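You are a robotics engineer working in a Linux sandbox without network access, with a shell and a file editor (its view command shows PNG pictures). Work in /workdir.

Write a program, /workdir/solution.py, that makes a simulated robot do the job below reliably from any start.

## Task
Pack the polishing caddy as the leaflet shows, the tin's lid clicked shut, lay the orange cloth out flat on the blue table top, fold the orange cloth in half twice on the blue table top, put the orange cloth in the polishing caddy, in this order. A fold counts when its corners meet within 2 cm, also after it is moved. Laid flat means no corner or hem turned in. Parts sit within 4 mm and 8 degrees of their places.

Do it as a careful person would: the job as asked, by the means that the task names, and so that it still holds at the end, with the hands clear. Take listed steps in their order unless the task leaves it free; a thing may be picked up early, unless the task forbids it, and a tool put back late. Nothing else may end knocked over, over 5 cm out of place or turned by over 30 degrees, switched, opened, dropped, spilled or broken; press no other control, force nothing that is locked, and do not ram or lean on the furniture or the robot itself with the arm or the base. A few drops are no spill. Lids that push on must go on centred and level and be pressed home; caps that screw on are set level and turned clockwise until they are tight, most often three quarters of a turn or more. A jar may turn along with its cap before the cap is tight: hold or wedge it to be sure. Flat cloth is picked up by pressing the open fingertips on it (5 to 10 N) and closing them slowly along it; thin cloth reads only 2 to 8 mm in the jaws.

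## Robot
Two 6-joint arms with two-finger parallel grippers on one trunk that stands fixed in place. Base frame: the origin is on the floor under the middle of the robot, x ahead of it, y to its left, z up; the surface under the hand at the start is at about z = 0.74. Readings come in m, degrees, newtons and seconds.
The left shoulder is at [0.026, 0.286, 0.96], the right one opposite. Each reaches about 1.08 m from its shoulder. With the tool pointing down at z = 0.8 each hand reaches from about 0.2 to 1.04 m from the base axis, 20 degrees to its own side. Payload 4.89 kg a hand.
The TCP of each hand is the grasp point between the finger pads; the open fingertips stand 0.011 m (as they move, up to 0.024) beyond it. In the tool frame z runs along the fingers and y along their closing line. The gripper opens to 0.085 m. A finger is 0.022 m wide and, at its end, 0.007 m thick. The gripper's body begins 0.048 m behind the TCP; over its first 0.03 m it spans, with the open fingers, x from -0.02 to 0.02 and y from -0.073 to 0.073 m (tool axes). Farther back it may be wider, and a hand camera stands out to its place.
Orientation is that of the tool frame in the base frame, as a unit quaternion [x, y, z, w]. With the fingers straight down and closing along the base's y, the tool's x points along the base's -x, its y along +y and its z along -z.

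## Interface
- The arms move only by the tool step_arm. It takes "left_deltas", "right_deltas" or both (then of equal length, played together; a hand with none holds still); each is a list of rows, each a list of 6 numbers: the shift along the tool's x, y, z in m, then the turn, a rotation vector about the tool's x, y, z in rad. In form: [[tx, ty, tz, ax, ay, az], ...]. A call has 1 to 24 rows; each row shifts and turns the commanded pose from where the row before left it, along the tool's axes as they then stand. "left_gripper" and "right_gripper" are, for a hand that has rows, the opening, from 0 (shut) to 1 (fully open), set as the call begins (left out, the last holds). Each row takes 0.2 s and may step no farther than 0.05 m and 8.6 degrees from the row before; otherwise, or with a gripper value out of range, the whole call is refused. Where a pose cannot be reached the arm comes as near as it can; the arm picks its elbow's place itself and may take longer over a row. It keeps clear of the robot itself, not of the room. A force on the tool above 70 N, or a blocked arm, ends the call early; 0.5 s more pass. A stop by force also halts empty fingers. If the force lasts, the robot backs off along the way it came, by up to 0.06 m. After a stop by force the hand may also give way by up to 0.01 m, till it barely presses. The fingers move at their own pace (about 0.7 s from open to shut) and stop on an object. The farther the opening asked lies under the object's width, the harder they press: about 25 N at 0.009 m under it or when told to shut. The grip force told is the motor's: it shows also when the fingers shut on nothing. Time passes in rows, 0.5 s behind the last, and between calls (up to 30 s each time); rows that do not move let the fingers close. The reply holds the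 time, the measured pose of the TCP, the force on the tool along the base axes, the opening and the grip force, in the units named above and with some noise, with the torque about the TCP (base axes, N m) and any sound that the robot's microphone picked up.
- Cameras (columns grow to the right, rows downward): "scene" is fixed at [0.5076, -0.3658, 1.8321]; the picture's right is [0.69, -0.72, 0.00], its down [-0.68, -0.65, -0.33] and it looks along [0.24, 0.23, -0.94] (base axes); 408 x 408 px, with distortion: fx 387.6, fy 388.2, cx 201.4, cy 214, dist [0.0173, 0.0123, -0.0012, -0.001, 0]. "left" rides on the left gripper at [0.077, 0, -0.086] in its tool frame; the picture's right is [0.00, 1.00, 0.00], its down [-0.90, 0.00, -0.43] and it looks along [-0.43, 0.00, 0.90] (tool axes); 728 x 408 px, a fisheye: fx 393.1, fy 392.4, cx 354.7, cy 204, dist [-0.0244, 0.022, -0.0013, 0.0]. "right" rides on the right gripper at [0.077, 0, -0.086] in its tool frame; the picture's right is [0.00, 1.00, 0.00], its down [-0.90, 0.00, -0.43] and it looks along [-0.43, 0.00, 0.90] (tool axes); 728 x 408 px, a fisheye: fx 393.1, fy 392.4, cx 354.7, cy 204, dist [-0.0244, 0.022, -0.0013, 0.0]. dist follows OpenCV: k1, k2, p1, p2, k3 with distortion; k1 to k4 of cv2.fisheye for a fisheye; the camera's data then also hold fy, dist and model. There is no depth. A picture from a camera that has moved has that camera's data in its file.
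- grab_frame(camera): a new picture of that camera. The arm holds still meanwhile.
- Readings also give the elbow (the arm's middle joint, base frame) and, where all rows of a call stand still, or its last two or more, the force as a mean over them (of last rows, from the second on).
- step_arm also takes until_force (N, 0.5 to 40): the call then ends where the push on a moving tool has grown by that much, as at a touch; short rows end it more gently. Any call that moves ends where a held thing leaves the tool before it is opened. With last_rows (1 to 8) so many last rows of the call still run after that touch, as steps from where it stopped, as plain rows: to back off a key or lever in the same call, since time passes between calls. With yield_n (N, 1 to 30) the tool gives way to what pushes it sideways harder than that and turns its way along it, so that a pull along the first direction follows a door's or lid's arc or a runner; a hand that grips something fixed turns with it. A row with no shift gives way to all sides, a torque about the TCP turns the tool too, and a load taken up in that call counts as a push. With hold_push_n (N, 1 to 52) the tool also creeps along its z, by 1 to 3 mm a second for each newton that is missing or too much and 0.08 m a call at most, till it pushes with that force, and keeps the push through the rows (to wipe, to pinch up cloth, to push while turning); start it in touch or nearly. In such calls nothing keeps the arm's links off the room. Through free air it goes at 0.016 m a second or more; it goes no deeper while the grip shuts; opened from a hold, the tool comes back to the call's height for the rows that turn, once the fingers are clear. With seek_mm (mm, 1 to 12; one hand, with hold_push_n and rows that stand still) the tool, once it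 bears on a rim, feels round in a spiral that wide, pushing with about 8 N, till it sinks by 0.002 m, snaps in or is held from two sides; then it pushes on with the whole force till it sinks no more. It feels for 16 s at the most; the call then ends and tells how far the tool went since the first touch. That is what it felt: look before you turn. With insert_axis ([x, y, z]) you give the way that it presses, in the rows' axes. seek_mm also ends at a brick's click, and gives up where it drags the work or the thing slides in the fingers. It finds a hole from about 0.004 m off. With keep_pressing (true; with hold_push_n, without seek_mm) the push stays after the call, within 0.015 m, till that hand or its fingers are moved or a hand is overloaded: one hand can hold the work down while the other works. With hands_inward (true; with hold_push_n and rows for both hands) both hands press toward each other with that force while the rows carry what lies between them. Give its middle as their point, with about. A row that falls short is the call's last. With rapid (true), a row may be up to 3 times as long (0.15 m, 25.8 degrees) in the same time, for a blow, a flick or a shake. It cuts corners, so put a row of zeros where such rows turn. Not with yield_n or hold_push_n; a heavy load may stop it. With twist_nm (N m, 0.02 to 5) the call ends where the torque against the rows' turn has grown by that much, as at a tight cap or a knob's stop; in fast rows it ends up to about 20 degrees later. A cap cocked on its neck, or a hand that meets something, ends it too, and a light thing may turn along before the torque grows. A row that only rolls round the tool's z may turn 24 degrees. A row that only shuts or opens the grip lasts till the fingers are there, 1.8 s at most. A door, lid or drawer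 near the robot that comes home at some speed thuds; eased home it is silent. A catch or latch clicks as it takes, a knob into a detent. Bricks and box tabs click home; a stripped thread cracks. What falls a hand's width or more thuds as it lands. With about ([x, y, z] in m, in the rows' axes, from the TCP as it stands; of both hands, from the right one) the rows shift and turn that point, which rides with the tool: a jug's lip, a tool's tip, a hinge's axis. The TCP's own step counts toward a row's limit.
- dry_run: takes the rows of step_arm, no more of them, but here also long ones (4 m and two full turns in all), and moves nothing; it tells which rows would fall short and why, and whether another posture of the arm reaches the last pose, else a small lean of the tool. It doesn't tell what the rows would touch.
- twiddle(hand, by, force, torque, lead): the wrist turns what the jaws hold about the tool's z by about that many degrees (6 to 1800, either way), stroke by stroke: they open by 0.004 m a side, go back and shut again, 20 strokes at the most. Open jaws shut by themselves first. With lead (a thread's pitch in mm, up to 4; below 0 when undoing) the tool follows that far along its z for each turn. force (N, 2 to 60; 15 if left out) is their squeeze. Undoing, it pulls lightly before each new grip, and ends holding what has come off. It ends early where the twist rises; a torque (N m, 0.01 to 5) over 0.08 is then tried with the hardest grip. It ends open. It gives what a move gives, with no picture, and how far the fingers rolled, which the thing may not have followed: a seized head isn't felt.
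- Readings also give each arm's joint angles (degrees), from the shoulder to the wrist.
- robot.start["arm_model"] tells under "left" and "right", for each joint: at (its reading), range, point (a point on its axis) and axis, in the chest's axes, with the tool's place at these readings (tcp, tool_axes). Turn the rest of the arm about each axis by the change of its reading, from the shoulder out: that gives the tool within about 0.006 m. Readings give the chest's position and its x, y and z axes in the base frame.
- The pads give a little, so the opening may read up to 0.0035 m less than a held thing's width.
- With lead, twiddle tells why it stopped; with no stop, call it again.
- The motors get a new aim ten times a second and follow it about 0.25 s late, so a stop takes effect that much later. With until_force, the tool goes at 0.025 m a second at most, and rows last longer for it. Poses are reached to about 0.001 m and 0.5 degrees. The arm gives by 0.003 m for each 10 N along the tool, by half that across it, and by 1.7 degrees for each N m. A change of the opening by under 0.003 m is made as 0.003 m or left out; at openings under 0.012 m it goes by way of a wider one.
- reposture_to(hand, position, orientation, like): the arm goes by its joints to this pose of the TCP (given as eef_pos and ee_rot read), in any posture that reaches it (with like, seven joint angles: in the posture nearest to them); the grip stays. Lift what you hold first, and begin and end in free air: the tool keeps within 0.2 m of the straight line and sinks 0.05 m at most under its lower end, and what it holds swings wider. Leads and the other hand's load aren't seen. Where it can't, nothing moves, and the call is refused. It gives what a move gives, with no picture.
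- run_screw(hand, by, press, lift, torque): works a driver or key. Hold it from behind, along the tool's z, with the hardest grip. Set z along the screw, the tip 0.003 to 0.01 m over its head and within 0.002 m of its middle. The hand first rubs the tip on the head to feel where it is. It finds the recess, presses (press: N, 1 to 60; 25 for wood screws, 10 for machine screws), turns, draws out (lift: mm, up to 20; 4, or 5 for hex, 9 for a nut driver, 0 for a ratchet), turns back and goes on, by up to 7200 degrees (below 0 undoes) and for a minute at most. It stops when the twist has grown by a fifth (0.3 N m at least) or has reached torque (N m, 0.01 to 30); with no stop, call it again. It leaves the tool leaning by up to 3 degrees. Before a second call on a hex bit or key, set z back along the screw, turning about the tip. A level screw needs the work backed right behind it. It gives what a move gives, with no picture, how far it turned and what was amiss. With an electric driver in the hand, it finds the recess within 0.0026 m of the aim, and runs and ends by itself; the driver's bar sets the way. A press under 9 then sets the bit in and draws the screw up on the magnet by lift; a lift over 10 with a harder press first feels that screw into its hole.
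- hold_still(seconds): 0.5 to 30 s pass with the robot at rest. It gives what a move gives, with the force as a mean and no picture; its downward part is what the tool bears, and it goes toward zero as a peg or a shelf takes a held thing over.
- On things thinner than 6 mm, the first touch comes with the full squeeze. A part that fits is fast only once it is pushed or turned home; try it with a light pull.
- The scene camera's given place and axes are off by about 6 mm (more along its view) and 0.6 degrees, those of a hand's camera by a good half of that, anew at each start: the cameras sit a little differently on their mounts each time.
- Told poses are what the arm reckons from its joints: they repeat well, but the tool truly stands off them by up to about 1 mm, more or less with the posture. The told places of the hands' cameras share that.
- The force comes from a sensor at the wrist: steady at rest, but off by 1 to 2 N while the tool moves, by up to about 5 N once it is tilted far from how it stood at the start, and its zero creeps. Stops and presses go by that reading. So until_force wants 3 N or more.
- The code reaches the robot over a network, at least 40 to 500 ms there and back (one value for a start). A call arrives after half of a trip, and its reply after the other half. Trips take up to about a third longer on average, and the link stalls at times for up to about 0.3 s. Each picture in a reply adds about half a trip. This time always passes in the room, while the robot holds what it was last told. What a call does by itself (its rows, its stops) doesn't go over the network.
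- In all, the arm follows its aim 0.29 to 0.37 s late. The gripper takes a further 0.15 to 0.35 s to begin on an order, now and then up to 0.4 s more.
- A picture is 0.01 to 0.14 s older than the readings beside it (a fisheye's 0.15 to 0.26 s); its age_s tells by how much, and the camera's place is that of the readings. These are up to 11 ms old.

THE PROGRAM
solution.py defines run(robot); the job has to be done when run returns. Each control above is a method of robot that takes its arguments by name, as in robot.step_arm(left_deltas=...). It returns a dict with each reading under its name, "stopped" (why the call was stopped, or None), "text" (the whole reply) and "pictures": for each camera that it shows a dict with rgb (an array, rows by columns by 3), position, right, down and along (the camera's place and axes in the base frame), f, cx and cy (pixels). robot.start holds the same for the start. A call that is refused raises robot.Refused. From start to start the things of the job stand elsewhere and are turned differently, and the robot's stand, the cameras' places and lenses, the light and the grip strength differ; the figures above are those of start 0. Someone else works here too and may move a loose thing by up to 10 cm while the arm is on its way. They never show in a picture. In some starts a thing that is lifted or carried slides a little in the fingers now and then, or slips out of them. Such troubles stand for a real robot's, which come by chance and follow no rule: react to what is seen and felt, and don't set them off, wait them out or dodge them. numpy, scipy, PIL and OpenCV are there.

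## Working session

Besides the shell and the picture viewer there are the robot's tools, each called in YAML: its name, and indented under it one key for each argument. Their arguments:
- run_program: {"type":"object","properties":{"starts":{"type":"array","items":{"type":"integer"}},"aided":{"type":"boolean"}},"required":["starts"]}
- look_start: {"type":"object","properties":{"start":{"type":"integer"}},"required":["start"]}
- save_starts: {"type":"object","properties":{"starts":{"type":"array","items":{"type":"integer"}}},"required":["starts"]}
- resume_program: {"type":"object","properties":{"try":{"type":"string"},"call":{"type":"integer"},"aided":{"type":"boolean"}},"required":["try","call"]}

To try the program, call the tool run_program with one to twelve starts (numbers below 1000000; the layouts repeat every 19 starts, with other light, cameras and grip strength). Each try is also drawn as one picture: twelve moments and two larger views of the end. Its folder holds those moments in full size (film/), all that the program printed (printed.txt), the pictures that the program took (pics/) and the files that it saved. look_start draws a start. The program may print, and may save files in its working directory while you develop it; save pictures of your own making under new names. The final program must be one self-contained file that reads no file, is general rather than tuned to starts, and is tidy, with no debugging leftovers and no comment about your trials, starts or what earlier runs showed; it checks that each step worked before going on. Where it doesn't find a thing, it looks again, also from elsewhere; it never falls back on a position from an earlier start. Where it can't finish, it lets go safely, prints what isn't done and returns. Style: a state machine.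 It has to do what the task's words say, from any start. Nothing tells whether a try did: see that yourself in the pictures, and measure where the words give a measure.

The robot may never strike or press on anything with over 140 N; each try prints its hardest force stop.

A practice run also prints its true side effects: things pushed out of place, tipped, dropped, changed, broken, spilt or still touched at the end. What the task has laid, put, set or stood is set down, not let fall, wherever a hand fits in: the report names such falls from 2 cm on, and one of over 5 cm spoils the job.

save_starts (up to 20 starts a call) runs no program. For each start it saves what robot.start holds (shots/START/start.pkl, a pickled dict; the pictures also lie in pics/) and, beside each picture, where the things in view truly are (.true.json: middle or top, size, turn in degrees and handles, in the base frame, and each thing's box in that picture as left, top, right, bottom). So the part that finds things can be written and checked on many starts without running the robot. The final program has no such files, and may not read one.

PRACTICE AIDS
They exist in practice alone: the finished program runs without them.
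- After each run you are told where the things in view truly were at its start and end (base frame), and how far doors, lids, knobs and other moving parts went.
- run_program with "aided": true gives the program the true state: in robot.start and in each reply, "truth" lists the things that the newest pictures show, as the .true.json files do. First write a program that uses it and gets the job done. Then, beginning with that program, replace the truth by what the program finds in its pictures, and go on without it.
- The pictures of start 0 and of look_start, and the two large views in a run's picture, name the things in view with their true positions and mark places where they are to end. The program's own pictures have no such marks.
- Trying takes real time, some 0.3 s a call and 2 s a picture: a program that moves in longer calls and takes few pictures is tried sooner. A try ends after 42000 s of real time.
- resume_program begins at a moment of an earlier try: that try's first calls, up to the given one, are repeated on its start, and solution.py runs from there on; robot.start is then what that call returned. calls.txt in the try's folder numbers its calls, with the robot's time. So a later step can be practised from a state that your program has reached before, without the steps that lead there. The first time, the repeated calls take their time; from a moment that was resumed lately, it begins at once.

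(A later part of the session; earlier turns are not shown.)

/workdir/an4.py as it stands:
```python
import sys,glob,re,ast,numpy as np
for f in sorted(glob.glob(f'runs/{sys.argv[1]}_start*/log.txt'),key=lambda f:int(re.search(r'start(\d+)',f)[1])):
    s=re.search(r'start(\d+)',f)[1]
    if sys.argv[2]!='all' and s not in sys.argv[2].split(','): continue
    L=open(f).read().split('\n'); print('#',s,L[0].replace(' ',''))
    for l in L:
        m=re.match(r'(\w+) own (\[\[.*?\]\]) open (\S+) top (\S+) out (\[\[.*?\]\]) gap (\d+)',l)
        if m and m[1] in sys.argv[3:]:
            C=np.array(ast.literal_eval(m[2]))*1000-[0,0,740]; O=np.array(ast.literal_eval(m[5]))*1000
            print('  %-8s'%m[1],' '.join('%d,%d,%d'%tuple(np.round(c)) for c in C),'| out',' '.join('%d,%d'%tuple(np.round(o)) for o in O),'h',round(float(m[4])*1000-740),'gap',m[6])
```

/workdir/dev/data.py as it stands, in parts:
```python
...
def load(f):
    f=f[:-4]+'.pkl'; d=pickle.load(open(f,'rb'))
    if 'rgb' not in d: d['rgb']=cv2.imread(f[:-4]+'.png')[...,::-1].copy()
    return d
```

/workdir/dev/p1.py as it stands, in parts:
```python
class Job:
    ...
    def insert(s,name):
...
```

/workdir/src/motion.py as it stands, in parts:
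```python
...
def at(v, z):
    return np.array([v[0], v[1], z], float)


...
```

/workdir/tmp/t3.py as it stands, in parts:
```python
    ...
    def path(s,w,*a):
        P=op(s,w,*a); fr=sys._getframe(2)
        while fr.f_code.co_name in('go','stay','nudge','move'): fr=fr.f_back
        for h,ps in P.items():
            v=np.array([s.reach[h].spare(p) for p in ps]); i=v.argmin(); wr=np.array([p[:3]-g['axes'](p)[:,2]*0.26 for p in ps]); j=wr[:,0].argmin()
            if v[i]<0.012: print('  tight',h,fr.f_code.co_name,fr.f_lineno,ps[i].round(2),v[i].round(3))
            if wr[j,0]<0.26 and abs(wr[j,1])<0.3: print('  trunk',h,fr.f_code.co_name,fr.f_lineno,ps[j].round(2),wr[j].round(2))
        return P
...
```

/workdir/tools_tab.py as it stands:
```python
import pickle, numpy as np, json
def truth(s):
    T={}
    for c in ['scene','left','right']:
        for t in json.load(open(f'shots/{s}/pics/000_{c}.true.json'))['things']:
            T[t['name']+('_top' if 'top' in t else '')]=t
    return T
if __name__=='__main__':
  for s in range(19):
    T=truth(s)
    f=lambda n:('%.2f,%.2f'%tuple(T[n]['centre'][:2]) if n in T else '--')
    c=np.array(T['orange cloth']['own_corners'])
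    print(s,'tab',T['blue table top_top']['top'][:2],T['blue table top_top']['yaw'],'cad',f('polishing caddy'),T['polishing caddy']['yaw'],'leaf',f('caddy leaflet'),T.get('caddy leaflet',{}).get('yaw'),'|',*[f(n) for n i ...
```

View /workdir/start0/pics/000_scene.png

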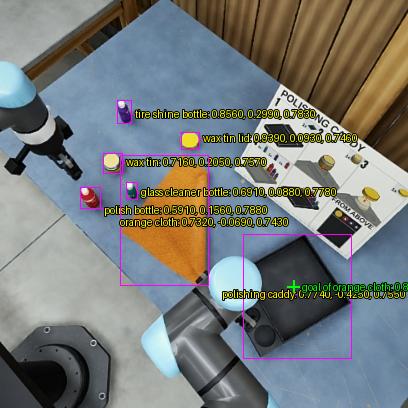

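```bash
cd /workdir; python3 an4.py 020 all fold1 slid shut2 over2 fold2 twisted shut3 end 2>&1 | cut -c1-200 | head -120; ls runs/020_start7 runs/020_start7/*/ | head -80
```

```text
# 0 2{'dr':-0.002,'dl':0.002,'lay':30,'f1':4,'at':0.15,'over':0.024,'bearing':84,'tilt0':68,'tilt1':57,'H':0.1,'depth':0.022,'ex':-0.003,'ey':0.003,'zend':0.016,'omega':-145,'rho':0.052,'two':0.085,'f
  fold1    536,46,1 545,42,9 865,47,3 853,41,4 | out 548,193 536,46 865,47 865,198 h 17 gap 329
  slid     487,132,-14 490,127,2 807,128,4 795,123,4 | out 493,280 490,127 807,128 812,280 h 16 gap 320
  shut2    498,135,4 500,128,2 805,129,4 793,124,4 | out 493,283 500,128 805,129 810,281 h 17 gap 307
# 2 5{'dr':-0.002,'dl':-0.001,'lay':30,'f1':4,'at':0.12,'over':0.028,'bearing':84,'tilt0':55,'tilt1':57,'H':0.07,'depth':0.022,'ex':-0.003,'ey':0.003,'zend':0.016,'omega':-145,'rho':0.052,'two':0.0,'f
  fold1    402,41,2 399,42,7 717,36,13 717,45,1 | out 409,195 399,42 717,36 726,194 h 16 gap 318
  slid     288,249,-18 286,249,-18 593,244,13 593,253,1 | out 285,401 286,249 593,244 605,401 h 16 gap 308
  shut2    285,263,4 290,260,6 587,246,13 587,255,1 | out 285,399 278,265 587,246 599,404 h 18 gap 302
  over2    585,263,19 577,260,21 591,235,13 590,242,1 | out 442,262 591,235 632,391 477,419 h 29 gap 29
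  fold2    594,261,7 591,253,13 592,234,5 591,241,1 | out 440,262 592,234 632,391 476,419 h 28 gap 27
  twisted  291,283,2 282,284,2 271,284,-16 282,286,-20 | out 271,284 421,241 454,398 298,437 h 28 gap 26
  shut3    291,283,2 282,284,2 271,284,-16 282,286,-20 | out 271,284 421,241 454,398 298,437 h 28 gap 26
  end      291,283,2 282,284,2 271,284,-16 282,286,-20 | out 271,284 421,241 454,398 298,437 h 28 gap 26
# 3 6{'dr':-0.005,'dl':0.002,'lay':45,'f1':4,'at':0.15,'over':0.024,'bearing':84,'tilt0':68,'tilt1':57,'H':0.1,'depth':0.022,'ex':-0.003,'ey':0.003,'zend':0.016,'omega':-160,'rho':0.052,'two':0.085,'f
  fold1    398,-7,2 404,-7,4 724,6,5 714,-7,12 | out 408,149 398,-7 714,-7 724,148 h 15 gap 326
  slid     339,197,-12 341,197,-3 657,208,5 646,197,13 | out 344,354 339,197 646,197 660,350 h 15 gap 318
  shut2    339,190,-15 341,190,-7 658,213,5 647,200,12 | out 343,345 339,190 647,200 654,355 h 15 gap 320
# 4 8{'dr':-0.002,'dl':-0.005,'lay':45,'f1':4,'at':0.15,'over':0.024,'bearing':84,'tilt0':55,'tilt1':57,'H':0.1,'depth':0.022,'ex':-0.003,'ey':0.003,'zend':0.016,'omega':-145,'rho':0.052,'two':0.0,'f2
  fold1    401,-11,1 399,-11,3 720,-14,3 718,-6,1 | out 407,142 399,-11 720,-14 723,146 h 16 gap 321
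  slid     291,248,-14 287,248,-11 600,244,3 599,252,1 | out 288,401 287,248 600,244 607,404 h 16 gap 313
  shut2    285,254,11 282,252,15 593,250,3 591,258,1 | out 288,398 282,252 593,250 595,411 h 18 gap 311
  over2    595,254,26 592,249,28 593,246,3 591,254,1 | out 452,250 593,246 609,407 462,404 h 34 gap 27
  fold2    595,245,6 596,241,5 593,246,3 592,254,1 | out 440,252 596,241 609,407 460,404 h 34 gap 14
  twisted  277,274,-5 275,273,-8 280,276,-8 287,276,-7 | out 275,273 436,244 448,392 299,428 h 34 gap 12
  shut3    275,277,17 273,276,17 278,278,13 286,280,11 | out 273,276 435,242 445,390 296,423 h 35 gap 14
  end      639,-138,8 641,-137,7 642,-141,6 638,-147,5 | out 553,-247 648,-344 734,-209 641,-137 h 38 gap 10
# 5 9{'dr':-0.005,'dl':-0.001,'lay':45,'f1':4,'at':0.12,'over':0.028,'bearing':84,'tilt0':55,'tilt1':57,'H':0.07,'depth':0.022,'ex':-0.003,'ey':0.003,'zend':0.016,'omega':-160,'rho':0.052,'two':0.0,'f
  fold1    400,-7,6 407,-6,8 726,6,7 715,-2,9 | out 407,150 400,-7 726,6 725,154 h 16 gap 326
  slid     343,198,-25 339,199,-11 651,197,7 639,191,10 | out 339,199 651,197 658,345 343,354 h 15 gap 312
  shut2    335,219,2 338,196,18 645,202,7 634,195,9 | out 335,344 338,196 645,202 648,350 h 24 gap 310
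  over2    641,220,16 631,195,31 645,200,7 633,193,9 | out 493,208 645,200 657,349 509,361 h 31 gap 30
  fold2    668,222,16 658,214,4 665,229,2 654,219,2 | out 505,370 515,211 668,222 656,378 h 22 gap 20
  twisted  322,268,10 323,279,-3 333,267,-3 329,280,-3 | out 322,268 471,210 530,350 383,410 h 20 gap 19
  shut3    322,268,10 323,279,-3 333,267,-3 329,280,-3 | out 322,268 471,210 530,350 383,410 h 20 gap 19
  end      322,268,10 323,279,-3 333,267,-3 329,280,-3 | out 322,268 471,210 530,350 383,410 h 20 gap 19
# 7 0{'dr':-0.005,'dl':-0.005,'lay':30,'f1':4,'at':0.15,'over':0.024,'bearing':84,'tilt0':55,'tilt1':57,'H':0.1,'depth':0.022,'ex':-0.003,'ey':0.003,'zend':0.016,'omega':-160,'rho':0.052,'two':0.0,'f2
  fold1    541,39,5 540,42,7 858,37,2 859,49,1 | out 547,196 541,39 858,37 865,194 h 17 gap 319
  slid     492,126,-12 488,129,-9 800,125,3 801,137,2 | out 492,284 492,126 800,125 809,283 h 16 gap 313
  shut2    483,134,10 480,137,9 787,135,3 787,146,2 | out 489,281 483,134 787,135 790,293 h 21 gap 307
  over2    803,136,25 799,137,23 790,133,2 791,145,1 | out 654,288 650,129 803,136 796,292 h 26 gap 28
  fold2    805,128,2 804,131,1 790,133,2 791,145,1 | out 652,289 650,128 805,128 809,283 h 22 gap 22
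  twisted  472,189,-11 475,188,-11 482,199,-7 491,194,-5 | out 472,189 608,119 679,259 535,328 h 22 gap 20
  shut3    471,189,19 474,188,17 482,199,10 492,195,11 | out 471,189 607,119 677,260 531,325 h 28 gap 23
  end      929,-171,6 926,-170,5 923,-185,5 914,-182,5 | out 799,-169 773,-315 932,-305 929,-171 h 41 gap 18
# 8 1{'dr':-0.005,'dl':-0.001,'lay':30,'f1':4,'at':0.12,'over':0.028,'bearing':84,'tilt0':55,'tilt1':57,'H':0.1,'depth':0.022,'ex':-0.003,'ey':0.003,'zend':0.016,'omega':-175,'rho':0.052,'two':0.0,'f2
  fold1    540,41,5 538,45,6 855,36,1 858,52,1 | out 540,41 855,36 863,194 546,198 h 17 gap 320
  slid     490,131,-22 489,134,-21 793,123,1 796,139,1 | out 492,287 490,131 793,123 804,281 h 17 gap 307
  shut2    483,149,1 490,146,1 792,123,1 795,139,1 | out 478,149 792,123 804,281 486,283 h 17 gap 312
  over2    783,147,17 776,142,19 794,121,1 795,135,1 | out 637,140 794,121 821,280 665,292 h 33 gap 33
  fold2    789,139,8 787,132,12 795,123,2 795,135,1 | out 637,140 795,123 821,281 664,292 h 31 gap 18
  twisted  482,239,1 478,238,0 471,238,-12 480,231,-10 | out 471,238 586,132 683,249 568,361 h 30 gap 17
  shut3    482,239,15 479,238,14 472,237,14 482,233,15 | out 472,237 586,131 681,250 562,359 h 31 gap 10
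  end      710,-221,10 704,-225,10 700,-217,5 698,-231,5 | out 699,-361 818,-391 840,-241 700,-217 h 38 gap 16
# 9 11{'dr':-0.002,'dl':-0.001,'lay':45,'f1':4,'at':0.12,'over':0.028,'bearing':84,'tilt0':68,'tilt1':57,'H':0.07,'depth':0.022,'ex':-0.003,'ey':0.003,'zend':0.016,'omega':-145,'rho':0.052,'two':0.085
  fold1    399,-13,5 399,-10,8 719,-12,7 716,-8,4 | out 407,144 399,-13 719,-12 723,149 h 17 gap 320
  slid     340,200,-23 338,202,-21 645,192,8 642,196,5 | out 342,356 340,200 645,192 656,352 h 17 gap 308
  shut2    337,198,-24 334,205,-23 643,195,7 641,200,5 | out 342,339 337,198 643,195 650,356 h 21 gap 310
# 12 7{'dr':-0.005,'dl':-0.001,'lay':45,'f1':4,'at':0.12,'over':0.028,'bearing':84,'tilt0':68,'tilt1':57,'H':0.1,'depth':0.022,'ex':-0.003,'ey':0.003,'zend':0.016,'omega':-175,'rho':0.052,'two':0.085,
  fold1    438,-8,2 435,-6,3 754,-17,2 755,-5,1 | out 435,-6 754,-17 761,141 446,148 h 16 gap 320
  slid     390,149,-19 388,150,-20 694,142,2 695,153,1 | out 393,305 388,150 694,142 704,300 h 16 gap 307
  shut2    391,150,-24 389,161,-27 692,142,1 694,154,1 | out 398,297 391,150 692,142 702,301 h 17 gap 306
# 14 4{'dr':-0.005,'dl':-0.005,'lay':30,'f1':4,'at':0.15,'over':0.024,'bearing':84,'tilt0':55,'tilt1':57,'H':0.07,'depth':0.022,'ex':-0.003,'ey':0.003,'zend':0.016,'omega':-175,'rho':0.052,'two':0.0,'
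  fold1    492,40,4 490,40,8 809,37,2 808,48,1 | out 497,194 490,40 809,37 815,195 h 16 gap 319
  slid     442,129,-13 437,129,-9 749,125,2 748,136,1 | out 438,283 437,129 749,125 759,282 h 16 gap 312
  shut2    425,144,2 419,142,5 732,126,2 732,137,1 | out 438,282 419,142 732,126 741,283 h 23 gap 313
  over2    753,145,20 752,141,21 733,123,2 733,134,1 | out 593,132 733,123 757,284 613,290 h 34 gap 34
  fold2    756,138,3 759,137,1 733,123,3 733,134,1 | out 613,290 593,132 759,137 759,289 h 33 gap 29
  twisted  429,225,-7 426,223,-10 427,252,-3 436,246,-4 | out 426,223 550,139 633,260 512,363 h 33 gap 29
  shut3    429,225,-7 426,223,-10 427,252,-3 436,246,-4 | out 426,223 550,139 633,260 512,363 h 33 gap 29
  end      429,225,-7 426,223,-10 427,252,-3 436,246,-4 | out 426,223 550,139 633,260 512,363 h 33 gap 29
# 16 3{'dr':-0.005,'dl':-0.001,'lay':30,'f1':4,'at':0.12,'over':0.028,'bearing':84,'tilt0':68,'tilt1':57,'H':0.07,'depth':0.022,'ex':-0.003,'ey':0.003,'zend':0.016,'omega':-160,'rho':0.052,'two':0.085
  fold1    488,47,5 510,44,5 828,70,1 806,45,13 | out 504,199 488,47 806,45 817,196 h 21 gap 340
  slid     435,129,-22 448,127,2 762,147,1 740,125,14 | out 439,282 435,129 762,147 758,274 h 16 gap 328
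  shut2    433,131,-22 446,129,1 762,147,1 740,125,14 | out 441,281 433,131 762,147 758,274 h 17 gap 330
# 17 10{'dr':-0.005,'dl':0.002,'lay':45,'f1':4,'at':0.15,'over':0.024,'bearing':84,'tilt0':68,'tilt1':57,'H':0.07,'depth':0.022,'ex':-0.003,'ey':0.003,'zend':0.016,'omega':-175,'rho':0.052,'two':0.085
  fold1    439,-6,6 446,-5,8 765,3,6 754,-6,12 | out 448,151 439,-6 765,3 766,150 h 15 gap 326
  slid     389,146,-17 391,148,-7 705,153,7 694,144,12 | out 393,303 389,146 705,153 709,299 h 15 gap 316
  shut2    390,148,-26 388,150,-13 702,155,6 691,145,12 | out 391,299 388,150 702,155 704,301 h 15 gap 314
runs/020_start7:
calls.txt
film
film.png
log.txt
p00_heap_l.pkl
p00_heap_l.png
p01_flat_r.pkl
p01_flat_r.png
p02_flat_l.pkl
p02_flat_l.png
p03_fold1_l.pkl
p03_fold1_l.png
p04_slid_l.pkl
p04_slid_l.png
p05_pre_r.pkl
p05_pre_r.png
p06_raised_r.pkl
p06_raised_r.png
p07_shut2_r.pkl
p07_shut2_r.png
p08_over2_r.pkl
p08_over2_r.png
p09_fold2_l.pkl
p09_fold2_l.png
p10_twisted_l.pkl
p10_twisted_l.png
p11_plan_s.pkl
p11_plan_s.png
p12_pre_r.pkl
p12_pre_r.png
p13_raised_r.pkl
p13_raised_r.png
p14_shut3_r.pkl
p14_shut3_r.png
p15_plan_s.pkl
p15_plan_s.png
p16_end_r.pkl
p16_end_r.png
pics
printed.txt
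solution.py

runs/020_start7/film/:
00_0s.png
01_23s.png
02_33s.png
03_51s.png
04_68s.png
05_80s.png
06_98s.png
07_110s.png
08_130s.png
09_155s.png
10_166s.png
11_187s.png

runs/020_start7/pics/:
000_left.json
000_left.png
000_right.json
000_right.png
000_scene.json
000_scene.png
009_left.json
009_left.png
026_right.json
026_right.png
027_left.json
027_left.png
047_left.json
047_left.png
059_left.json
059_left.png
061_right.json
061_right.png
065_right.json
065_right.png
072_right.json
072_right.png
```

```bash
cd /workdir; python3 -c "
import pickle,numpy as np
np.set_printoptions(suppress=True,precision=4)
s=pickle.load(open('shots/7/start.pkl','rb'))
for h in('right',):
    m=s['arm_model'][h]
    for k in m: print(k,np.array(m[k]))
print(s['right_elbow'],s['right_eef_pos'])
"; grep -h "blocked" runs/020_start7/log.txt runs/020_start4/log.txt runs/020_start14/log.txt runs/020_start3/log.txt runs/020_start2/log.txt runs/020_start5/log.txt| cut -c1-330 | awk 'NR%1==0' | head -30; cat dev/fake.py | head -50
```

```text
at [ -5.76  17.08   0.    91.19 108.3   90.01  -5.79]
range [[-170.  170.]
 [ -95.  112.]
 [   0.    0.]
 [   2.  164.]
 [ -66.  273.]
 [-170.  170.]
 [-175.  175.]]
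point [[ 0.06   -0.42    0.    ]
 [ 0.0739 -0.2827  0.    ]
 [ 0.0739 -0.2827  0.    ]
 [ 0.1849 -0.4256  0.4063]
 [ 0.5553 -0.4629  0.2834]
 [ 0.568  -0.3366  0.2834]
 [ 0.6676 -0.3466  0.1834]]
axis [[ 0.      0.      1.    ]
 [ 0.1004  0.995   0.    ]
 [ 0.      0.      0.    ]
 [ 0.1004  0.995   0.    ]
 [-0.1004 -0.995   0.    ]
 [-0.995   0.1004 -0.0005]
 [ 0.0005 -0.0002 -1.    ]]
slides [False False False False False False False]
tcp [ 0.6676 -0.3467  0.0414]
tool_axes [[-1.     -0.0006 -0.0005]
 [-0.0006  1.     -0.0002]
 [ 0.0005 -0.0002 -1.    ]]
[0.185, -0.4249, 1.366] [0.6676, -0.3464, 1.0014]
#55 t115.4 fold2._go 24 {} l [0.6044, 0.2891, 0.8414] F[-1.0, -0.7, 0.0] w0.0024 r [0.6009, 0.1209, 0.8445] F[1.5, 4.2, 1.1] w0.0024 the right forearm leant on something, up to 39 N stopped in row 12 (right hand): the arm was blocked (forearm on something outside); the commanded pose is now the measured one
#59 t145.4 fold2._go 24 {} l [0.3631, 0.4051, 0.8271] F[1.3, 0.2, 2.2] w0.0025 r [0.3588, 0.2441, 0.828] F[0.3, -0.3, -0.3] w0.0025 the right forearm leant on something, up to 29 N stopped in row 9 (right hand): the arm was blocked; the commanded pose is now the measured one
#58 t145.9 fold2._go 24 {} l [0.5241, 0.2872, 0.8074] F[-1.7, 4.8, 1.5] w0.0025 r [0.5188, 0.1228, 0.8081] F[-1.4, 1.3, -1.4] w0.0025 the right forearm leant on something, up to 34 N hardest press of base, trunk or arm so far: 33 N stopped in row 9 (right hand): the arm was blocked; the commanded pose is now the measured one
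#77 t188.7 clamp._go 9 {'right_gripper': 0.73} r [0.4313, 0.2011, 0.7988] F[-1.2, 0.8, -1.5] w0.0623 the right forearm leant on something, up to 104 N hardest press of base, trunk or arm so far: 57 N stopped in row 9 (right hand): the arm was blocked (forearm on something outside); the commanded pose is now the measured one
#78 t190.9 clamp._go 2 {'right_gripper': 0.73} r [0.4279, 0.2009, 0.798] F[-1.0, 0.8, -1.7] w0.0623 the right forearm leant on something, up to 58 N hardest press of base, trunk or arm so far: 57 N stopped in row 2 (right hand): the arm was blocked (forearm on something outside); the commanded pose is now the measured one
#80 t193.3 clamp._go 6 {} r [0.4308, 0.2104, 0.7884] F[-0.9, 1.0, -0.8] w0.0623 the right forearm leant on something, up to 25 N hardest press of base, trunk or arm so far: 57 N stopped in row 4 (right hand): the arm was blocked (forearm on something outside); the commanded pose is now the measured one
#81 t195.5 clamp._go 5 {} r [0.4266, 0.2109, 0.7993] F[-1.1, 0.9, -1.4] w0.0623 the right forearm leant on something, up to 70 N hardest press of base, trunk or arm so far: 68 N stopped in row 3 (right hand): the arm was blocked (forearm on something outside); the commanded pose is now the measured one
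#82 t198.1 clamp._go 6 {} r [0.4289, 0.2247, 0.8023] F[-1.2, 0.9, -1.6] w0.0623 the right forearm leant on something, up to 70 N hardest press of base, trunk or arm so far: 68 N stopped in row 5 (right hand): the arm was blocked (forearm on something outside); the commanded pose is now the measured one
#83 t200.6 clamp._go 5 {} r [0.4306, 0.2323, 0.8036] F[-1.3, 0.7, -1.2] w0.0623 the right forearm leant on something, up to 23 N hardest press of base, trunk or arm so far: 68 N stopped in row 4 (right hand): the arm was blocked (forearm on something outside); the commanded pose is now the measured one
#85 t203.6 clamp._go 1 {'right_gripper': 0.49} r [0.4313, 0.2338, 0.8027] F[-0.9, 0.7, -1.5] w0.0425 the right forearm leant on something, up to 85 N hardest press of base, trunk or arm so far: 68 N stopped in row 1 (right hand): the arm was blocked (forearm on something outside); the commanded pose is now the measured one
#86 t205.8 clamp._go 1 {'right_gripper': 0.49} r [0.4323, 0.2363, 0.8025] F[-1.2, 0.6, -1.3] w0.0425 the right forearm leant on something, up to 70 N hardest press of base, trunk or arm so far: 68 N stopped in row 1 (right hand): the arm was blocked (forearm on something outside); the commanded pose is now the measured one
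#87 t208.0 clamp._go 1 {'right_gripper': 0.31} r [0.4318, 0.2364, 0.8027] F[-1.4, 0.6, -1.6] w0.0263 the right forearm leant on something, up to 93 N hardest press of base, trunk or arm so far: 68 N stopped in row 1 (right hand): the arm was blocked (forearm on something outside); the commanded pose is now the measured one
#88 t210.2 clamp._go 1 {'right_gripper': 0.31} r [0.4313, 0.2349, 0.8025] F[-1.0, 0.7, -1.7] w0.0263 the right forearm leant on something, up to 81 N hardest press of base, trunk or arm so far: 68 N stopped in row 1 (right hand): the arm was blocked (forearm on something outside); the commanded pose is now the measured one
#89 t211.7 clamp._go 2 {'right_gripper': 0.15} r [0.4333, 0.2345, 0.7914] F[-0.5, 0.8, -0.9] w0.0133 the right forearm leant on something, up to 71 N hardest press of base, trunk or arm so far: 68 N stopped in row 2 (right hand): the arm was blocked (forearm on something outside); the commanded pose is now the measured one
#90 t213.8 clamp._go 1 {'right_gripper': 0.15} r [0.4301, 0.234, 0.8031] F[-0.8, 1.0, -1.5] w0.0133 the right forearm leant on something, up to 61 N hardest press of base, trunk or arm so far: 68 N stopped in row 1 (right hand): the arm was blocked (forearm on something outside); the commanded pose is now the measured one
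#91 t216.1 clamp._go 2 {'right_gripper': 0.0} r [0.4295, 0.2328, 0.8028] F[-1.6, 0.6, -1.5] w0.0 the right forearm leant on something, up to 66 N hardest press of base, trunk or arm so far: 68 N stopped in row 2 (right hand): the arm was blocked (forearm on something outside); the commanded pose is now the measured one
#92 t218.3 clamp._go 2 {'right_gripper': 0.0} r [0.4285, 0.2316, 0.803] F[-1.4, 1.0, -1.4] w0.0 the right forearm leant on something, up to 55 N hardest press of base, trunk or arm so far: 68 N stopped in row 2 (right hand): the arm was blocked (forearm on something outside); the commanded pose is now the measured one
#47 t118.6 clamp._go 16 {'right_gripper': 0.68, 'left_gripper': 0.68} l [0.3379, 0.3873, 0.7964] F[-3.0, -0.4, -0.9] w0.0585 r [0.3353, 0.166, 0.8162] F[-1.7, -0.6, -0.1] w0.0581 the right forearm leant on something, up to 120 N hardest press of base, trunk or arm so far: 77 N stopped in row 16 (right hand): the arm was blocked 
#48 t120.5 clamp._go 2 {'right_gripper': 0.68, 'left_gripper': 0.68} l [0.3379, 0.3869, 0.7858] F[-2.7, -0.2, -0.9] w0.0585 r [0.3335, 0.1659, 0.8167] F[-0.8, -0.7, 0.4] w0.0581 the right forearm leant on something, up to 88 N hardest press of base, trunk or arm so far: 77 N stopped in row 2 (right hand): the arm was blocked (fo
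#50 t122.0 clamp._go 7 {} l [0.3386, 0.3771, 0.7789] F[-2.6, -0.6, -0.9] w0.0585 r [0.3348, 0.1742, 0.8059] F[-2.0, -0.4, 0.4] w0.0581 the right forearm leant on something, up to 33 N hardest press of base, trunk or arm so far: 77 N stopped in row 4 (right hand): the arm was blocked (forearm on something outside); the commanded 
#51 t123.8 clamp._go 6 {} l [0.3391, 0.3761, 0.7778] F[-2.7, -0.6, -1.0] w0.0585 r [0.3331, 0.1739, 0.817] F[-1.6, -0.6, 0.5] w0.0581 the right forearm leant on something, up to 68 N hardest press of base, trunk or arm so far: 77 N stopped in row 2 (right hand): the arm was blocked (forearm on something outside); the commanded p
#52 t126.0 clamp._go 8 {} l [0.339, 0.3667, 0.7771] F[-2.8, -0.4, -0.6] w0.0585 r [0.3341, 0.1822, 0.8186] F[-2.1, 0.1, 1.0] w0.0581 the right forearm leant on something, up to 57 N hardest press of base, trunk or arm so far: 77 N stopped in row 4 (right hand): the arm was blocked (forearm on something outside); the commanded po
#53 t128.2 clamp._go 8 {} l [0.3401, 0.3601, 0.7752] F[-2.5, -0.4, -0.9] w0.0585 r [0.3353, 0.1889, 0.8193] F[-0.9, -0.5, 0.8] w0.0581 the right forearm leant on something, up to 27 N hardest press of base, trunk or arm so far: 77 N stopped in row 4 (right hand): the arm was blocked (forearm on something outside); the commanded 
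#55 t130.4 clamp._go 2 {'right_gripper': 0.49, 'left_gripper': 0.49} l [0.34, 0.3558, 0.7724] F[-2.7, -0.4, -1.0] w0.0425 r [0.3361, 0.1927, 0.8183] F[-2.3, -0.3, 1.1] w0.0422 the right forearm leant on something, up to 81 N hardest press of base, trunk or arm so far: 77 N stopped in row 2 (right hand): the arm was blocked (fore
#56 t132.3 clamp._go 2 {'right_gripper': 0.49, 'left_gripper': 0.49} l [0.3409, 0.3522, 0.77] F[-2.2, -0.5, -1.0] w0.0425 r [0.3417, 0.1973, 0.8213] F[-1.9, -0.3, 0.8] w0.0422 the right forearm leant on something, up to 408 N hardest press of base, trunk or arm so far: 384 N stopped in row 2 (right hand): the arm was blocked (fo
#57 t133.4 clamp._go 2 {'right_gripper': 0.31, 'left_gripper': 0.31} l [0.3409, 0.3517, 0.7671] F[-2.4, -0.2, -0.5] w0.0265 r [0.3416, 0.198, 0.8084] F[-1.3, -0.2, 0.8] w0.0258 the right forearm leant on something, up to 70 N hardest press of base, trunk or arm so far: 384 N stopped in row 2 (right hand): the arm was blocked (fo
#58 t134.4 clamp._go 2 {'right_gripper': 0.31, 'left_gripper': 0.31} l [0.3411, 0.3517, 0.767] F[-2.8, -0.3, -1.2] w0.0265 r [0.3427, 0.1987, 0.8092] F[-1.2, -0.6, 1.2] w0.0258 the right forearm leant on something, up to 58 N hardest press of base, trunk or arm so far: 384 N stopped in row 2 (right hand): the arm was blocked (fo
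#59 t136.2 clamp._go 2 {'right_gripper': 0.15, 'left_gripper': 0.15} l [0.3413, 0.3519, 0.7654] F[-2.7, -0.5, -1.5] w0.0133 r [0.3435, 0.1988, 0.8192] F[-0.7, -0.4, 0.2] w0.0129 the right forearm leant on something, up to 82 N hardest press of base, trunk or arm so far: 384 N stopped in row 2 (right hand): the arm was blocked (f
#60 t137.3 clamp._go 2 {'right_gripper': 0.15, 'left_gripper': 0.15} l [0.3409, 0.3512, 0.7625] F[-3.0, -1.1, -0.2] w0.0133 r [0.343, 0.1981, 0.8088] F[-2.4, -0.6, 1.7] w0.0129 the right forearm leant on something, up to 63 N hardest press of base, trunk or arm so far: 384 N stopped in row 2 (right hand): the arm was blocked (fo
#61 t138.3 clamp._go 2 {'right_gripper': 0.0, 'left_gripper': 0.0} l [0.3411, 0.3512, 0.7619] F[-2.8, -0.3, -0.9] w0.0 r [0.344, 0.1988, 0.8108] F[-1.3, 0.1, 1.1] w0.0 the right forearm leant on something, up to 63 N hardest press of base, trunk or arm so far: 384 N stopped in row 2 (right hand): the arm was blocked (forearm on 
"""Kinematic stand-in for catching plain Python errors before a real try."""
import sys,pickle,json,os,numpy as np
from scipy.spatial.transform import Rotation as R
sys.path.insert(0,'/workdir')
from tools_tab import truth
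class Fake:
    class Refused(Exception): pass
    def __init__(s,n):
        os.chdir('/workdir'); s.start=pickle.load(open(f'shots/{n}/start.pkl','rb')); s.T=list(truth(n).values()); s.start['truth']=s.T; os.chdir('/workdir/tmp')
        s.st=dict(s.start); s.t=0
    def step_arm(s,**k):
        s.st=dict(s.st); n=0
        for h in('left','right'):
            if h+'_deltas' not in k: continue
            p=np.array(s.st[h+'_eef_pos']); Q=R.from_quat(s.st[h+'_ee_rot']); rows=k[h+'_deltas']; n=len(rows); assert 1<=n<=24
            for r in rows:
                assert np.linalg.norm(r[:3])<=0.05 and np.degrees(np.linalg.norm(r[3:]))<=8.6,r
                p=p+Q.apply(r[:3]); Q=Q*R.from_rotvec(r[3:])
            s.st[h+'_eef_pos']=p.round(4); s.st[h+'_ee_rot']=Q.as_quat()
        s.t+=n*0.2+0.8; s.st['clock']=round(s.t,1); s.st['stopped']=None; s.st['text']=''
        return s.st
    def grab_frame(s,camera): return {'pictures':s.start['pictures'],'truth':s.T,'text':'','stopped':None}
    def hold_still(s,seconds): return s.st
```

```bash
cd /workdir; cat > tmp/f1.py <<'E'
import sys,glob,pickle,numpy as np
from scipy.spatial.transform import Rotation as R
np.set_printoptions(suppress=True,precision=3,linewidth=200)
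sys.path.insert(0,'.')
def fk(st,h,q):
    m=st['arm_model'][h]; P=np.array(m['point']); A=np.array(m['axis']); at=np.array(m['at']); P=np.vstack([P,m['tcp']])
    for j in range(7):
        if j==2: continue
        Q=R.from_rotvec(A[j]*np.radians(q[j]-at[j])); P[j+1:]=Q.apply(P[j+1:]-P[j])+P[j]; A[j+1:]=Q.apply(A[j+1:]) if j<6 else A[j+1:]
    return P+st['chest position']
if __name__=='__main__':
  for s in (7,8,4,2,5,14,3,0,16,12,9,17):
    st=pickle.load(open(f'shots/{s}/start.pkl','rb'))
    for f in sorted(glob.glob(f'runs/020_start{s}/p*_[pr][ra][ei]*_r.pkl')):
        d=pickle.load(open(f,'rb')); r=d['reading']; P=fk(st,'right',r['right_joint angles']); T=d['all']
        print(s,f.split('/')[-1][:10],'edge',round(T['blue table top_top']['top'][0]-.4,2),'elbow',P[3],'w1',P[4],'w2',P[5],'tcp',r['right_eef_pos'],(r['stopped'] or '')[-60:-40],'caddy',np.array(T['polishing caddy']['centre'][:2]))
E
python3 tmp/f1.py
```

```text
7 p05_pre_r. edge 0.51 elbow [ 0.369 -0.277  1.214] w1 [ 0.442 -0.245  0.831] w2 [ 0.391 -0.129  0.831] tcp [0.4885, 0.1, 0.75]  caddy [ 0.816 -0.272]
7 p06_raised edge 0.51 elbow [ 0.354 -0.258  1.22 ] w1 [ 0.461 -0.201  0.847] w2 [ 0.402 -0.089  0.847] tcp [0.4946, 0.1442, 0.7716]  caddy [ 0.816 -0.272]
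7 p12_pre_r. edge 0.51 elbow [ 0.363 -0.239  1.197] w1 [ 0.464 -0.18   0.823] w2 [ 0.401 -0.07   0.823] tcp [0.4888, 0.1662, 0.7505]  caddy [ 0.816 -0.272]
7 p13_raised edge 0.51 elbow [ 0.347 -0.222  1.203] w1 [ 0.48  -0.133  0.845] w2 [ 0.41  -0.027  0.845] tcp [0.4929, 0.211, 0.7754]  caddy [ 0.816 -0.272]
8 p05_pre_r. edge 0.51 elbow [ 0.368 -0.276  1.215] w1 [ 0.443 -0.242  0.831] w2 [ 0.392 -0.126  0.831] tcp [0.4874, 0.104, 0.7507]  caddy [ 0.796 -0.262]
8 p06_raised edge 0.51 elbow [ 0.353 -0.256  1.221] w1 [ 0.462 -0.198  0.849] w2 [ 0.402 -0.086  0.849] tcp [0.4915, 0.1483, 0.7727]  caddy [ 0.796 -0.262]
8 p12_pre_r. edge 0.51 elbow [ 0.357 -0.215  1.185] w1 [ 0.477 -0.135  0.82 ] w2 [ 0.407 -0.029  0.82 ] tcp [0.489, 0.2097, 0.7489]  caddy [ 0.796 -0.262]
8 p13_raised edge 0.51 elbow [ 0.343 -0.199  1.187] w1 [ 0.491 -0.088  0.842] w2 [0.415 0.014 0.842] tcp [0.4938, 0.2542, 0.773]  caddy [ 0.796 -0.262]
4 p05_pre_r. edge 0.31 elbow [ 0.284 -0.15   1.199] w1 [ 0.32  -0.108  0.811] w2 [ 0.224 -0.025  0.811] tcp [0.2881, 0.2215, 0.7495]  caddy [ 0.63  -0.284]
4 p06_raised edge 0.31 elbow [ 0.266 -0.144  1.21 ] w1 [ 0.332 -0.059  0.833] w2 [0.232 0.019 0.833] tcp [0.2931, 0.2664, 0.7719]  caddy [ 0.63  -0.284]
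4 p12_pre_r. edge 0.31 elbow [ 0.276 -0.141  1.196] w1 [ 0.326 -0.079  0.812] w2 [0.227 0.    0.812] tcp [0.2877, 0.2477, 0.7502]  caddy [ 0.63  -0.284]
4 p13_raised edge 0.31 elbow [ 0.26  -0.136  1.205] w1 [ 0.337 -0.031  0.836] w2 [0.234 0.044 0.836] tcp [0.292, 0.2916, 0.7743]  caddy [ 0.63  -0.284]
2 p05_pre_r. edge 0.31 elbow [ 0.285 -0.151  1.2  ] w1 [ 0.322 -0.108  0.812] w2 [ 0.226 -0.025  0.812] tcp [0.289, 0.2222, 0.7507]  caddy [ 0.623 -0.321]
2 p06_raised edge 0.31 elbow [ 0.266 -0.145  1.211] w1 [ 0.334 -0.058  0.834] w2 [0.234 0.02  0.834] tcp [0.293, 0.267, 0.7733]  caddy [ 0.623 -0.321]
2 p12_pre_r. edge 0.31 elbow [ 0.284 -0.145  1.194] w1 [ 0.332 -0.088  0.809] w2 [ 0.235 -0.006  0.809] tcp [0.2888, 0.2501, 0.802] mething outside); th caddy [ 0.623 -0.321]
2 p13_raised edge 0.31 elbow [ 0.284 -0.143  1.192] w1 [ 0.337 -0.079  0.809] w2 [0.24  0.002 0.809] tcp [0.2934, 0.2588, 0.8023] mething outside); th caddy [ 0.623 -0.321]
5 p05_pre_r. edge 0.36 elbow [ 0.318 -0.19   1.207] w1 [ 0.346 -0.166  0.817] w2 [ 0.264 -0.07   0.817] tcp [0.3377, 0.1723, 0.7506]  caddy [ 0.564 -0.453]
5 p06_raised edge 0.36 elbow [ 0.297 -0.181  1.219] w1 [ 0.361 -0.118  0.837] w2 [ 0.273 -0.027  0.837] tcp [0.3427, 0.2169, 0.7727]  caddy [ 0.564 -0.453]
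5 p12_pre_r. edge 0.36 elbow [ 0.303 -0.17   1.203] w1 [ 0.367 -0.107  0.821] w2 [ 0.278 -0.017  0.821] tcp [0.3377, 0.2379, 0.8081] mething outside); th caddy [ 0.564 -0.453]
5 p13_raised edge 0.36 elbow [ 0.306 -0.159  1.188] w1 [ 0.375 -0.089  0.808] w2 [0.284 0.    0.808] tcp [0.3414, 0.2556, 0.7964] mething outside); th caddy [ 0.564 -0.453]
14 p05_pre_r. edge 0.46 elbow [ 0.36  -0.265  1.219] w1 [ 0.402 -0.245  0.83 ] w2 [ 0.346 -0.131  0.83 ] tcp [0.4372, 0.1011, 0.7504]  caddy [ 0.635 -0.522]
14 p06_raised edge 0.46 elbow [ 0.34  -0.246  1.228] w1 [ 0.421 -0.199  0.847] w2 [ 0.356 -0.089  0.847] tcp [0.4415, 0.1467, 0.7723]  caddy [ 0.635 -0.522]
14 p12_pre_r. edge 0.46 elbow [ 0.349 -0.212  1.193] w1 [ 0.43  -0.155  0.814] w2 [ 0.358 -0.051  0.814] tcp [0.4279, 0.2009, 0.798] mething outside); th caddy [ 0.635 -0.522]
14 p13_raised edge 0.46 elbow [ 0.341 -0.197  1.189] w1 [ 0.441 -0.121  0.818] w2 [ 0.364 -0.02   0.818] tcp [0.4306, 0.2323, 0.8036] mething outside); th caddy [ 0.635 -0.522]
3 p05_pre_r. edge 0.36 elbow [ 0.327 -0.204  1.211] w1 [ 0.347 -0.188  0.819] w2 [ 0.269 -0.088  0.819] tcp [0.3335, 0.1659, 0.8167] mething outside); th caddy [ 0.593 -0.405]
3 p06_raised edge 0.36 elbow [ 0.319 -0.194  1.21 ] w1 [ 0.356 -0.163  0.821] w2 [ 0.274 -0.066  0.821] tcp [0.3353, 0.1889, 0.8193] mething outside); th caddy [ 0.593 -0.405]
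0 p05_pre_r. edge 0.51 elbow [ 0.411 -0.282  1.157] w1 [ 0.446 -0.268  0.767] w2 [ 0.402 -0.149  0.767] tcp [0.4886, 0.0975, 0.75]  caddy [ 0.774 -0.425]
0 p06_raised edge 0.51 elbow [ 0.391 -0.257  1.171] w1 [ 0.465 -0.222  0.788] w2 [ 0.411 -0.107  0.788] tcp [0.4887, 0.1423, 0.7711]  caddy [ 0.774 -0.425]
16 p05_pre_r. edge 0.46 elbow [ 0.399 -0.257  1.158] w1 [ 0.404 -0.254  0.766] w2 [ 0.352 -0.139  0.766] tcp [0.4315, 0.11, 0.7556] mething outside); th caddy [ 0.789 -0.351]
16 p06_raised edge 0.46 elbow [ 0.378 -0.236  1.173] w1 [ 0.401 -0.224  0.782] w2 [ 0.339 -0.113  0.782] tcp [0.4121, 0.1383, 0.7695] mething outside); th caddy [ 0.789 -0.351]
12 p05_pre_r. edge 0.41 elbow [ 0.37  -0.239  1.187] w1 [ 0.359 -0.245  0.795] w2 [ 0.298 -0.134  0.795] tcp [0.372, 0.1171, 0.7875] mething outside); th caddy [ 0.69  -0.299]
12 p06_raised edge 0.41 elbow [ 0.356 -0.219  1.19 ] w1 [ 0.362 -0.215  0.798] w2 [ 0.293 -0.109  0.798] tcp [0.3626, 0.144, 0.7924] mething outside); th caddy [ 0.69  -0.299]
9 p05_pre_r. edge 0.36 elbow [ 0.328 -0.205  1.21 ] w1 [ 0.347 -0.19   0.819] w2 [ 0.27  -0.089  0.819] tcp [0.3336, 0.1643, 0.8142] mething outside); th caddy [ 0.6   -0.446]
9 p06_raised edge 0.36 elbow [ 0.321 -0.195  1.209] w1 [ 0.358 -0.164  0.82 ] w2 [ 0.277 -0.066  0.82 ] tcp [0.3381, 0.1885, 0.8165] mething outside); th caddy [ 0.6   -0.446]
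17 p05_pre_r. edge 0.41 elbow [ 0.373 -0.239  1.183] w1 [ 0.357 -0.248  0.792] w2 [ 0.296 -0.137  0.792] tcp [0.3706, 0.1143, 0.7836] mething outside); th caddy [ 0.699 -0.494]
17 p06_raised edge 0.41 elbow [ 0.356 -0.216  1.187] w1 [ 0.36  -0.214  0.795] w2 [ 0.29  -0.108  0.795] tcp [0.359, 0.1445, 0.7877] mething outside); th caddy [ 0.699 -0.494]
```

```bash
cd /workdir; grep -c "leant" runs/020_start{4,2,5,7,8,14}/log.txt; grep "leant" runs/020_start{4,7,8}/log.txt | cut -c1-200; python3 mont.py 3 0.8 0.8 runs/020_start7/p0{5,6,7,8}*.png runs/020_start7/p09*.png runs/020_start4/p08*.png runs/020_start7/film/06*.png runs/020_start7/p04*.png runs/020_start7/p16*.png; cat mont.py
```

```text
runs/020_start4/log.txt:2
runs/020_start2/log.txt:18
runs/020_start5/log.txt:18
runs/020_start7/log.txt:1
runs/020_start8/log.txt:2
runs/020_start14/log.txt:16
runs/020_start4/log.txt:#59 t145.4 fold2._go 24 {} l [0.3631, 0.4051, 0.8271] F[1.3, 0.2, 2.2] w0.0025 r [0.3588, 0.2441, 0.828] F[0.3, -0.3, -0.3] w0.0025 the right forearm leant on something, up to 
runs/020_start4/log.txt:#60 t149.6 fold2._go 16 {} l [0.604, 0.4027, 0.7698] F[-0.1, -8.1, 0.9] w0.0025 r [0.5857, 0.2473, 0.7682] F[1.4, 7.9, -0.5] w0.0028 the right forearm leant on something, up to
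runs/020_start7/log.txt:#55 t115.4 fold2._go 24 {} l [0.6044, 0.2891, 0.8414] F[-1.0, -0.7, 0.0] w0.0024 r [0.6009, 0.1209, 0.8445] F[1.5, 4.2, 1.1] w0.0024 the right forearm leant on something, up to
runs/020_start8/log.txt:#56 t120.6 fold2._go 24 {} l [0.6026, 0.2913, 0.8426] F[2.5, 2.2, -0.7] w0.0023 r [0.5956, 0.1229, 0.8447] F[1.0, 2.5, 1.9] w0.0033 the right forearm leant on something, up to 
runs/020_start8/log.txt:#57 t124.1 fold2._go 14 {} l [0.7975, 0.2831, 0.7687] F[1.0, 1.0, -0.5] w0.0023 r [0.7789, 0.1255, 0.7694] F[0.9, 3.5, 1.5] w0.0033 the right forearm leant on something, up to 
import sys,numpy as np,cv2
from PIL import Image
def mont(files,out,cols=2,scale=1.0,gamma=1.0):
    ims=[]
    for f in files:
        im=np.array(Image.open(f).convert('RGB')) if isinstance(f,str) else f
        im=(255*(im/255.)**gamma).astype(np.uint8)
        if scale!=1: im=cv2.resize(im,None,fx=scale,fy=scale,interpolation=cv2.INTER_CUBIC if scale>1 else cv2.INTER_AREA)
        if isinstance(f,str): cv2.putText(im,f.split('/')[-1][:-4],(4,14),0,0.5,(255,0,255),1)
        ims.append(im)
    H=max(i.shape[0] for i in ims);W=max(i.shape[1] for i in ims)
    ims=[np.pad(i,((0,H-i.shape[0]),(0,W-i.shape[1]),(0,0))) for i in ims]
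    while len(ims)%cols: ims.append(np.zeros_like(ims[0]))
    Image.fromarray(np.vstack([np.hstack(ims[i:i+cols]) for i in range(0,len(ims),cols)])).save(out)
if __name__=='__main__':
    mont(sys.argv[4:],'tmp/m.png',int(sys.argv[1]),float(sys.argv[2]),float(sys.argv[3]))
```

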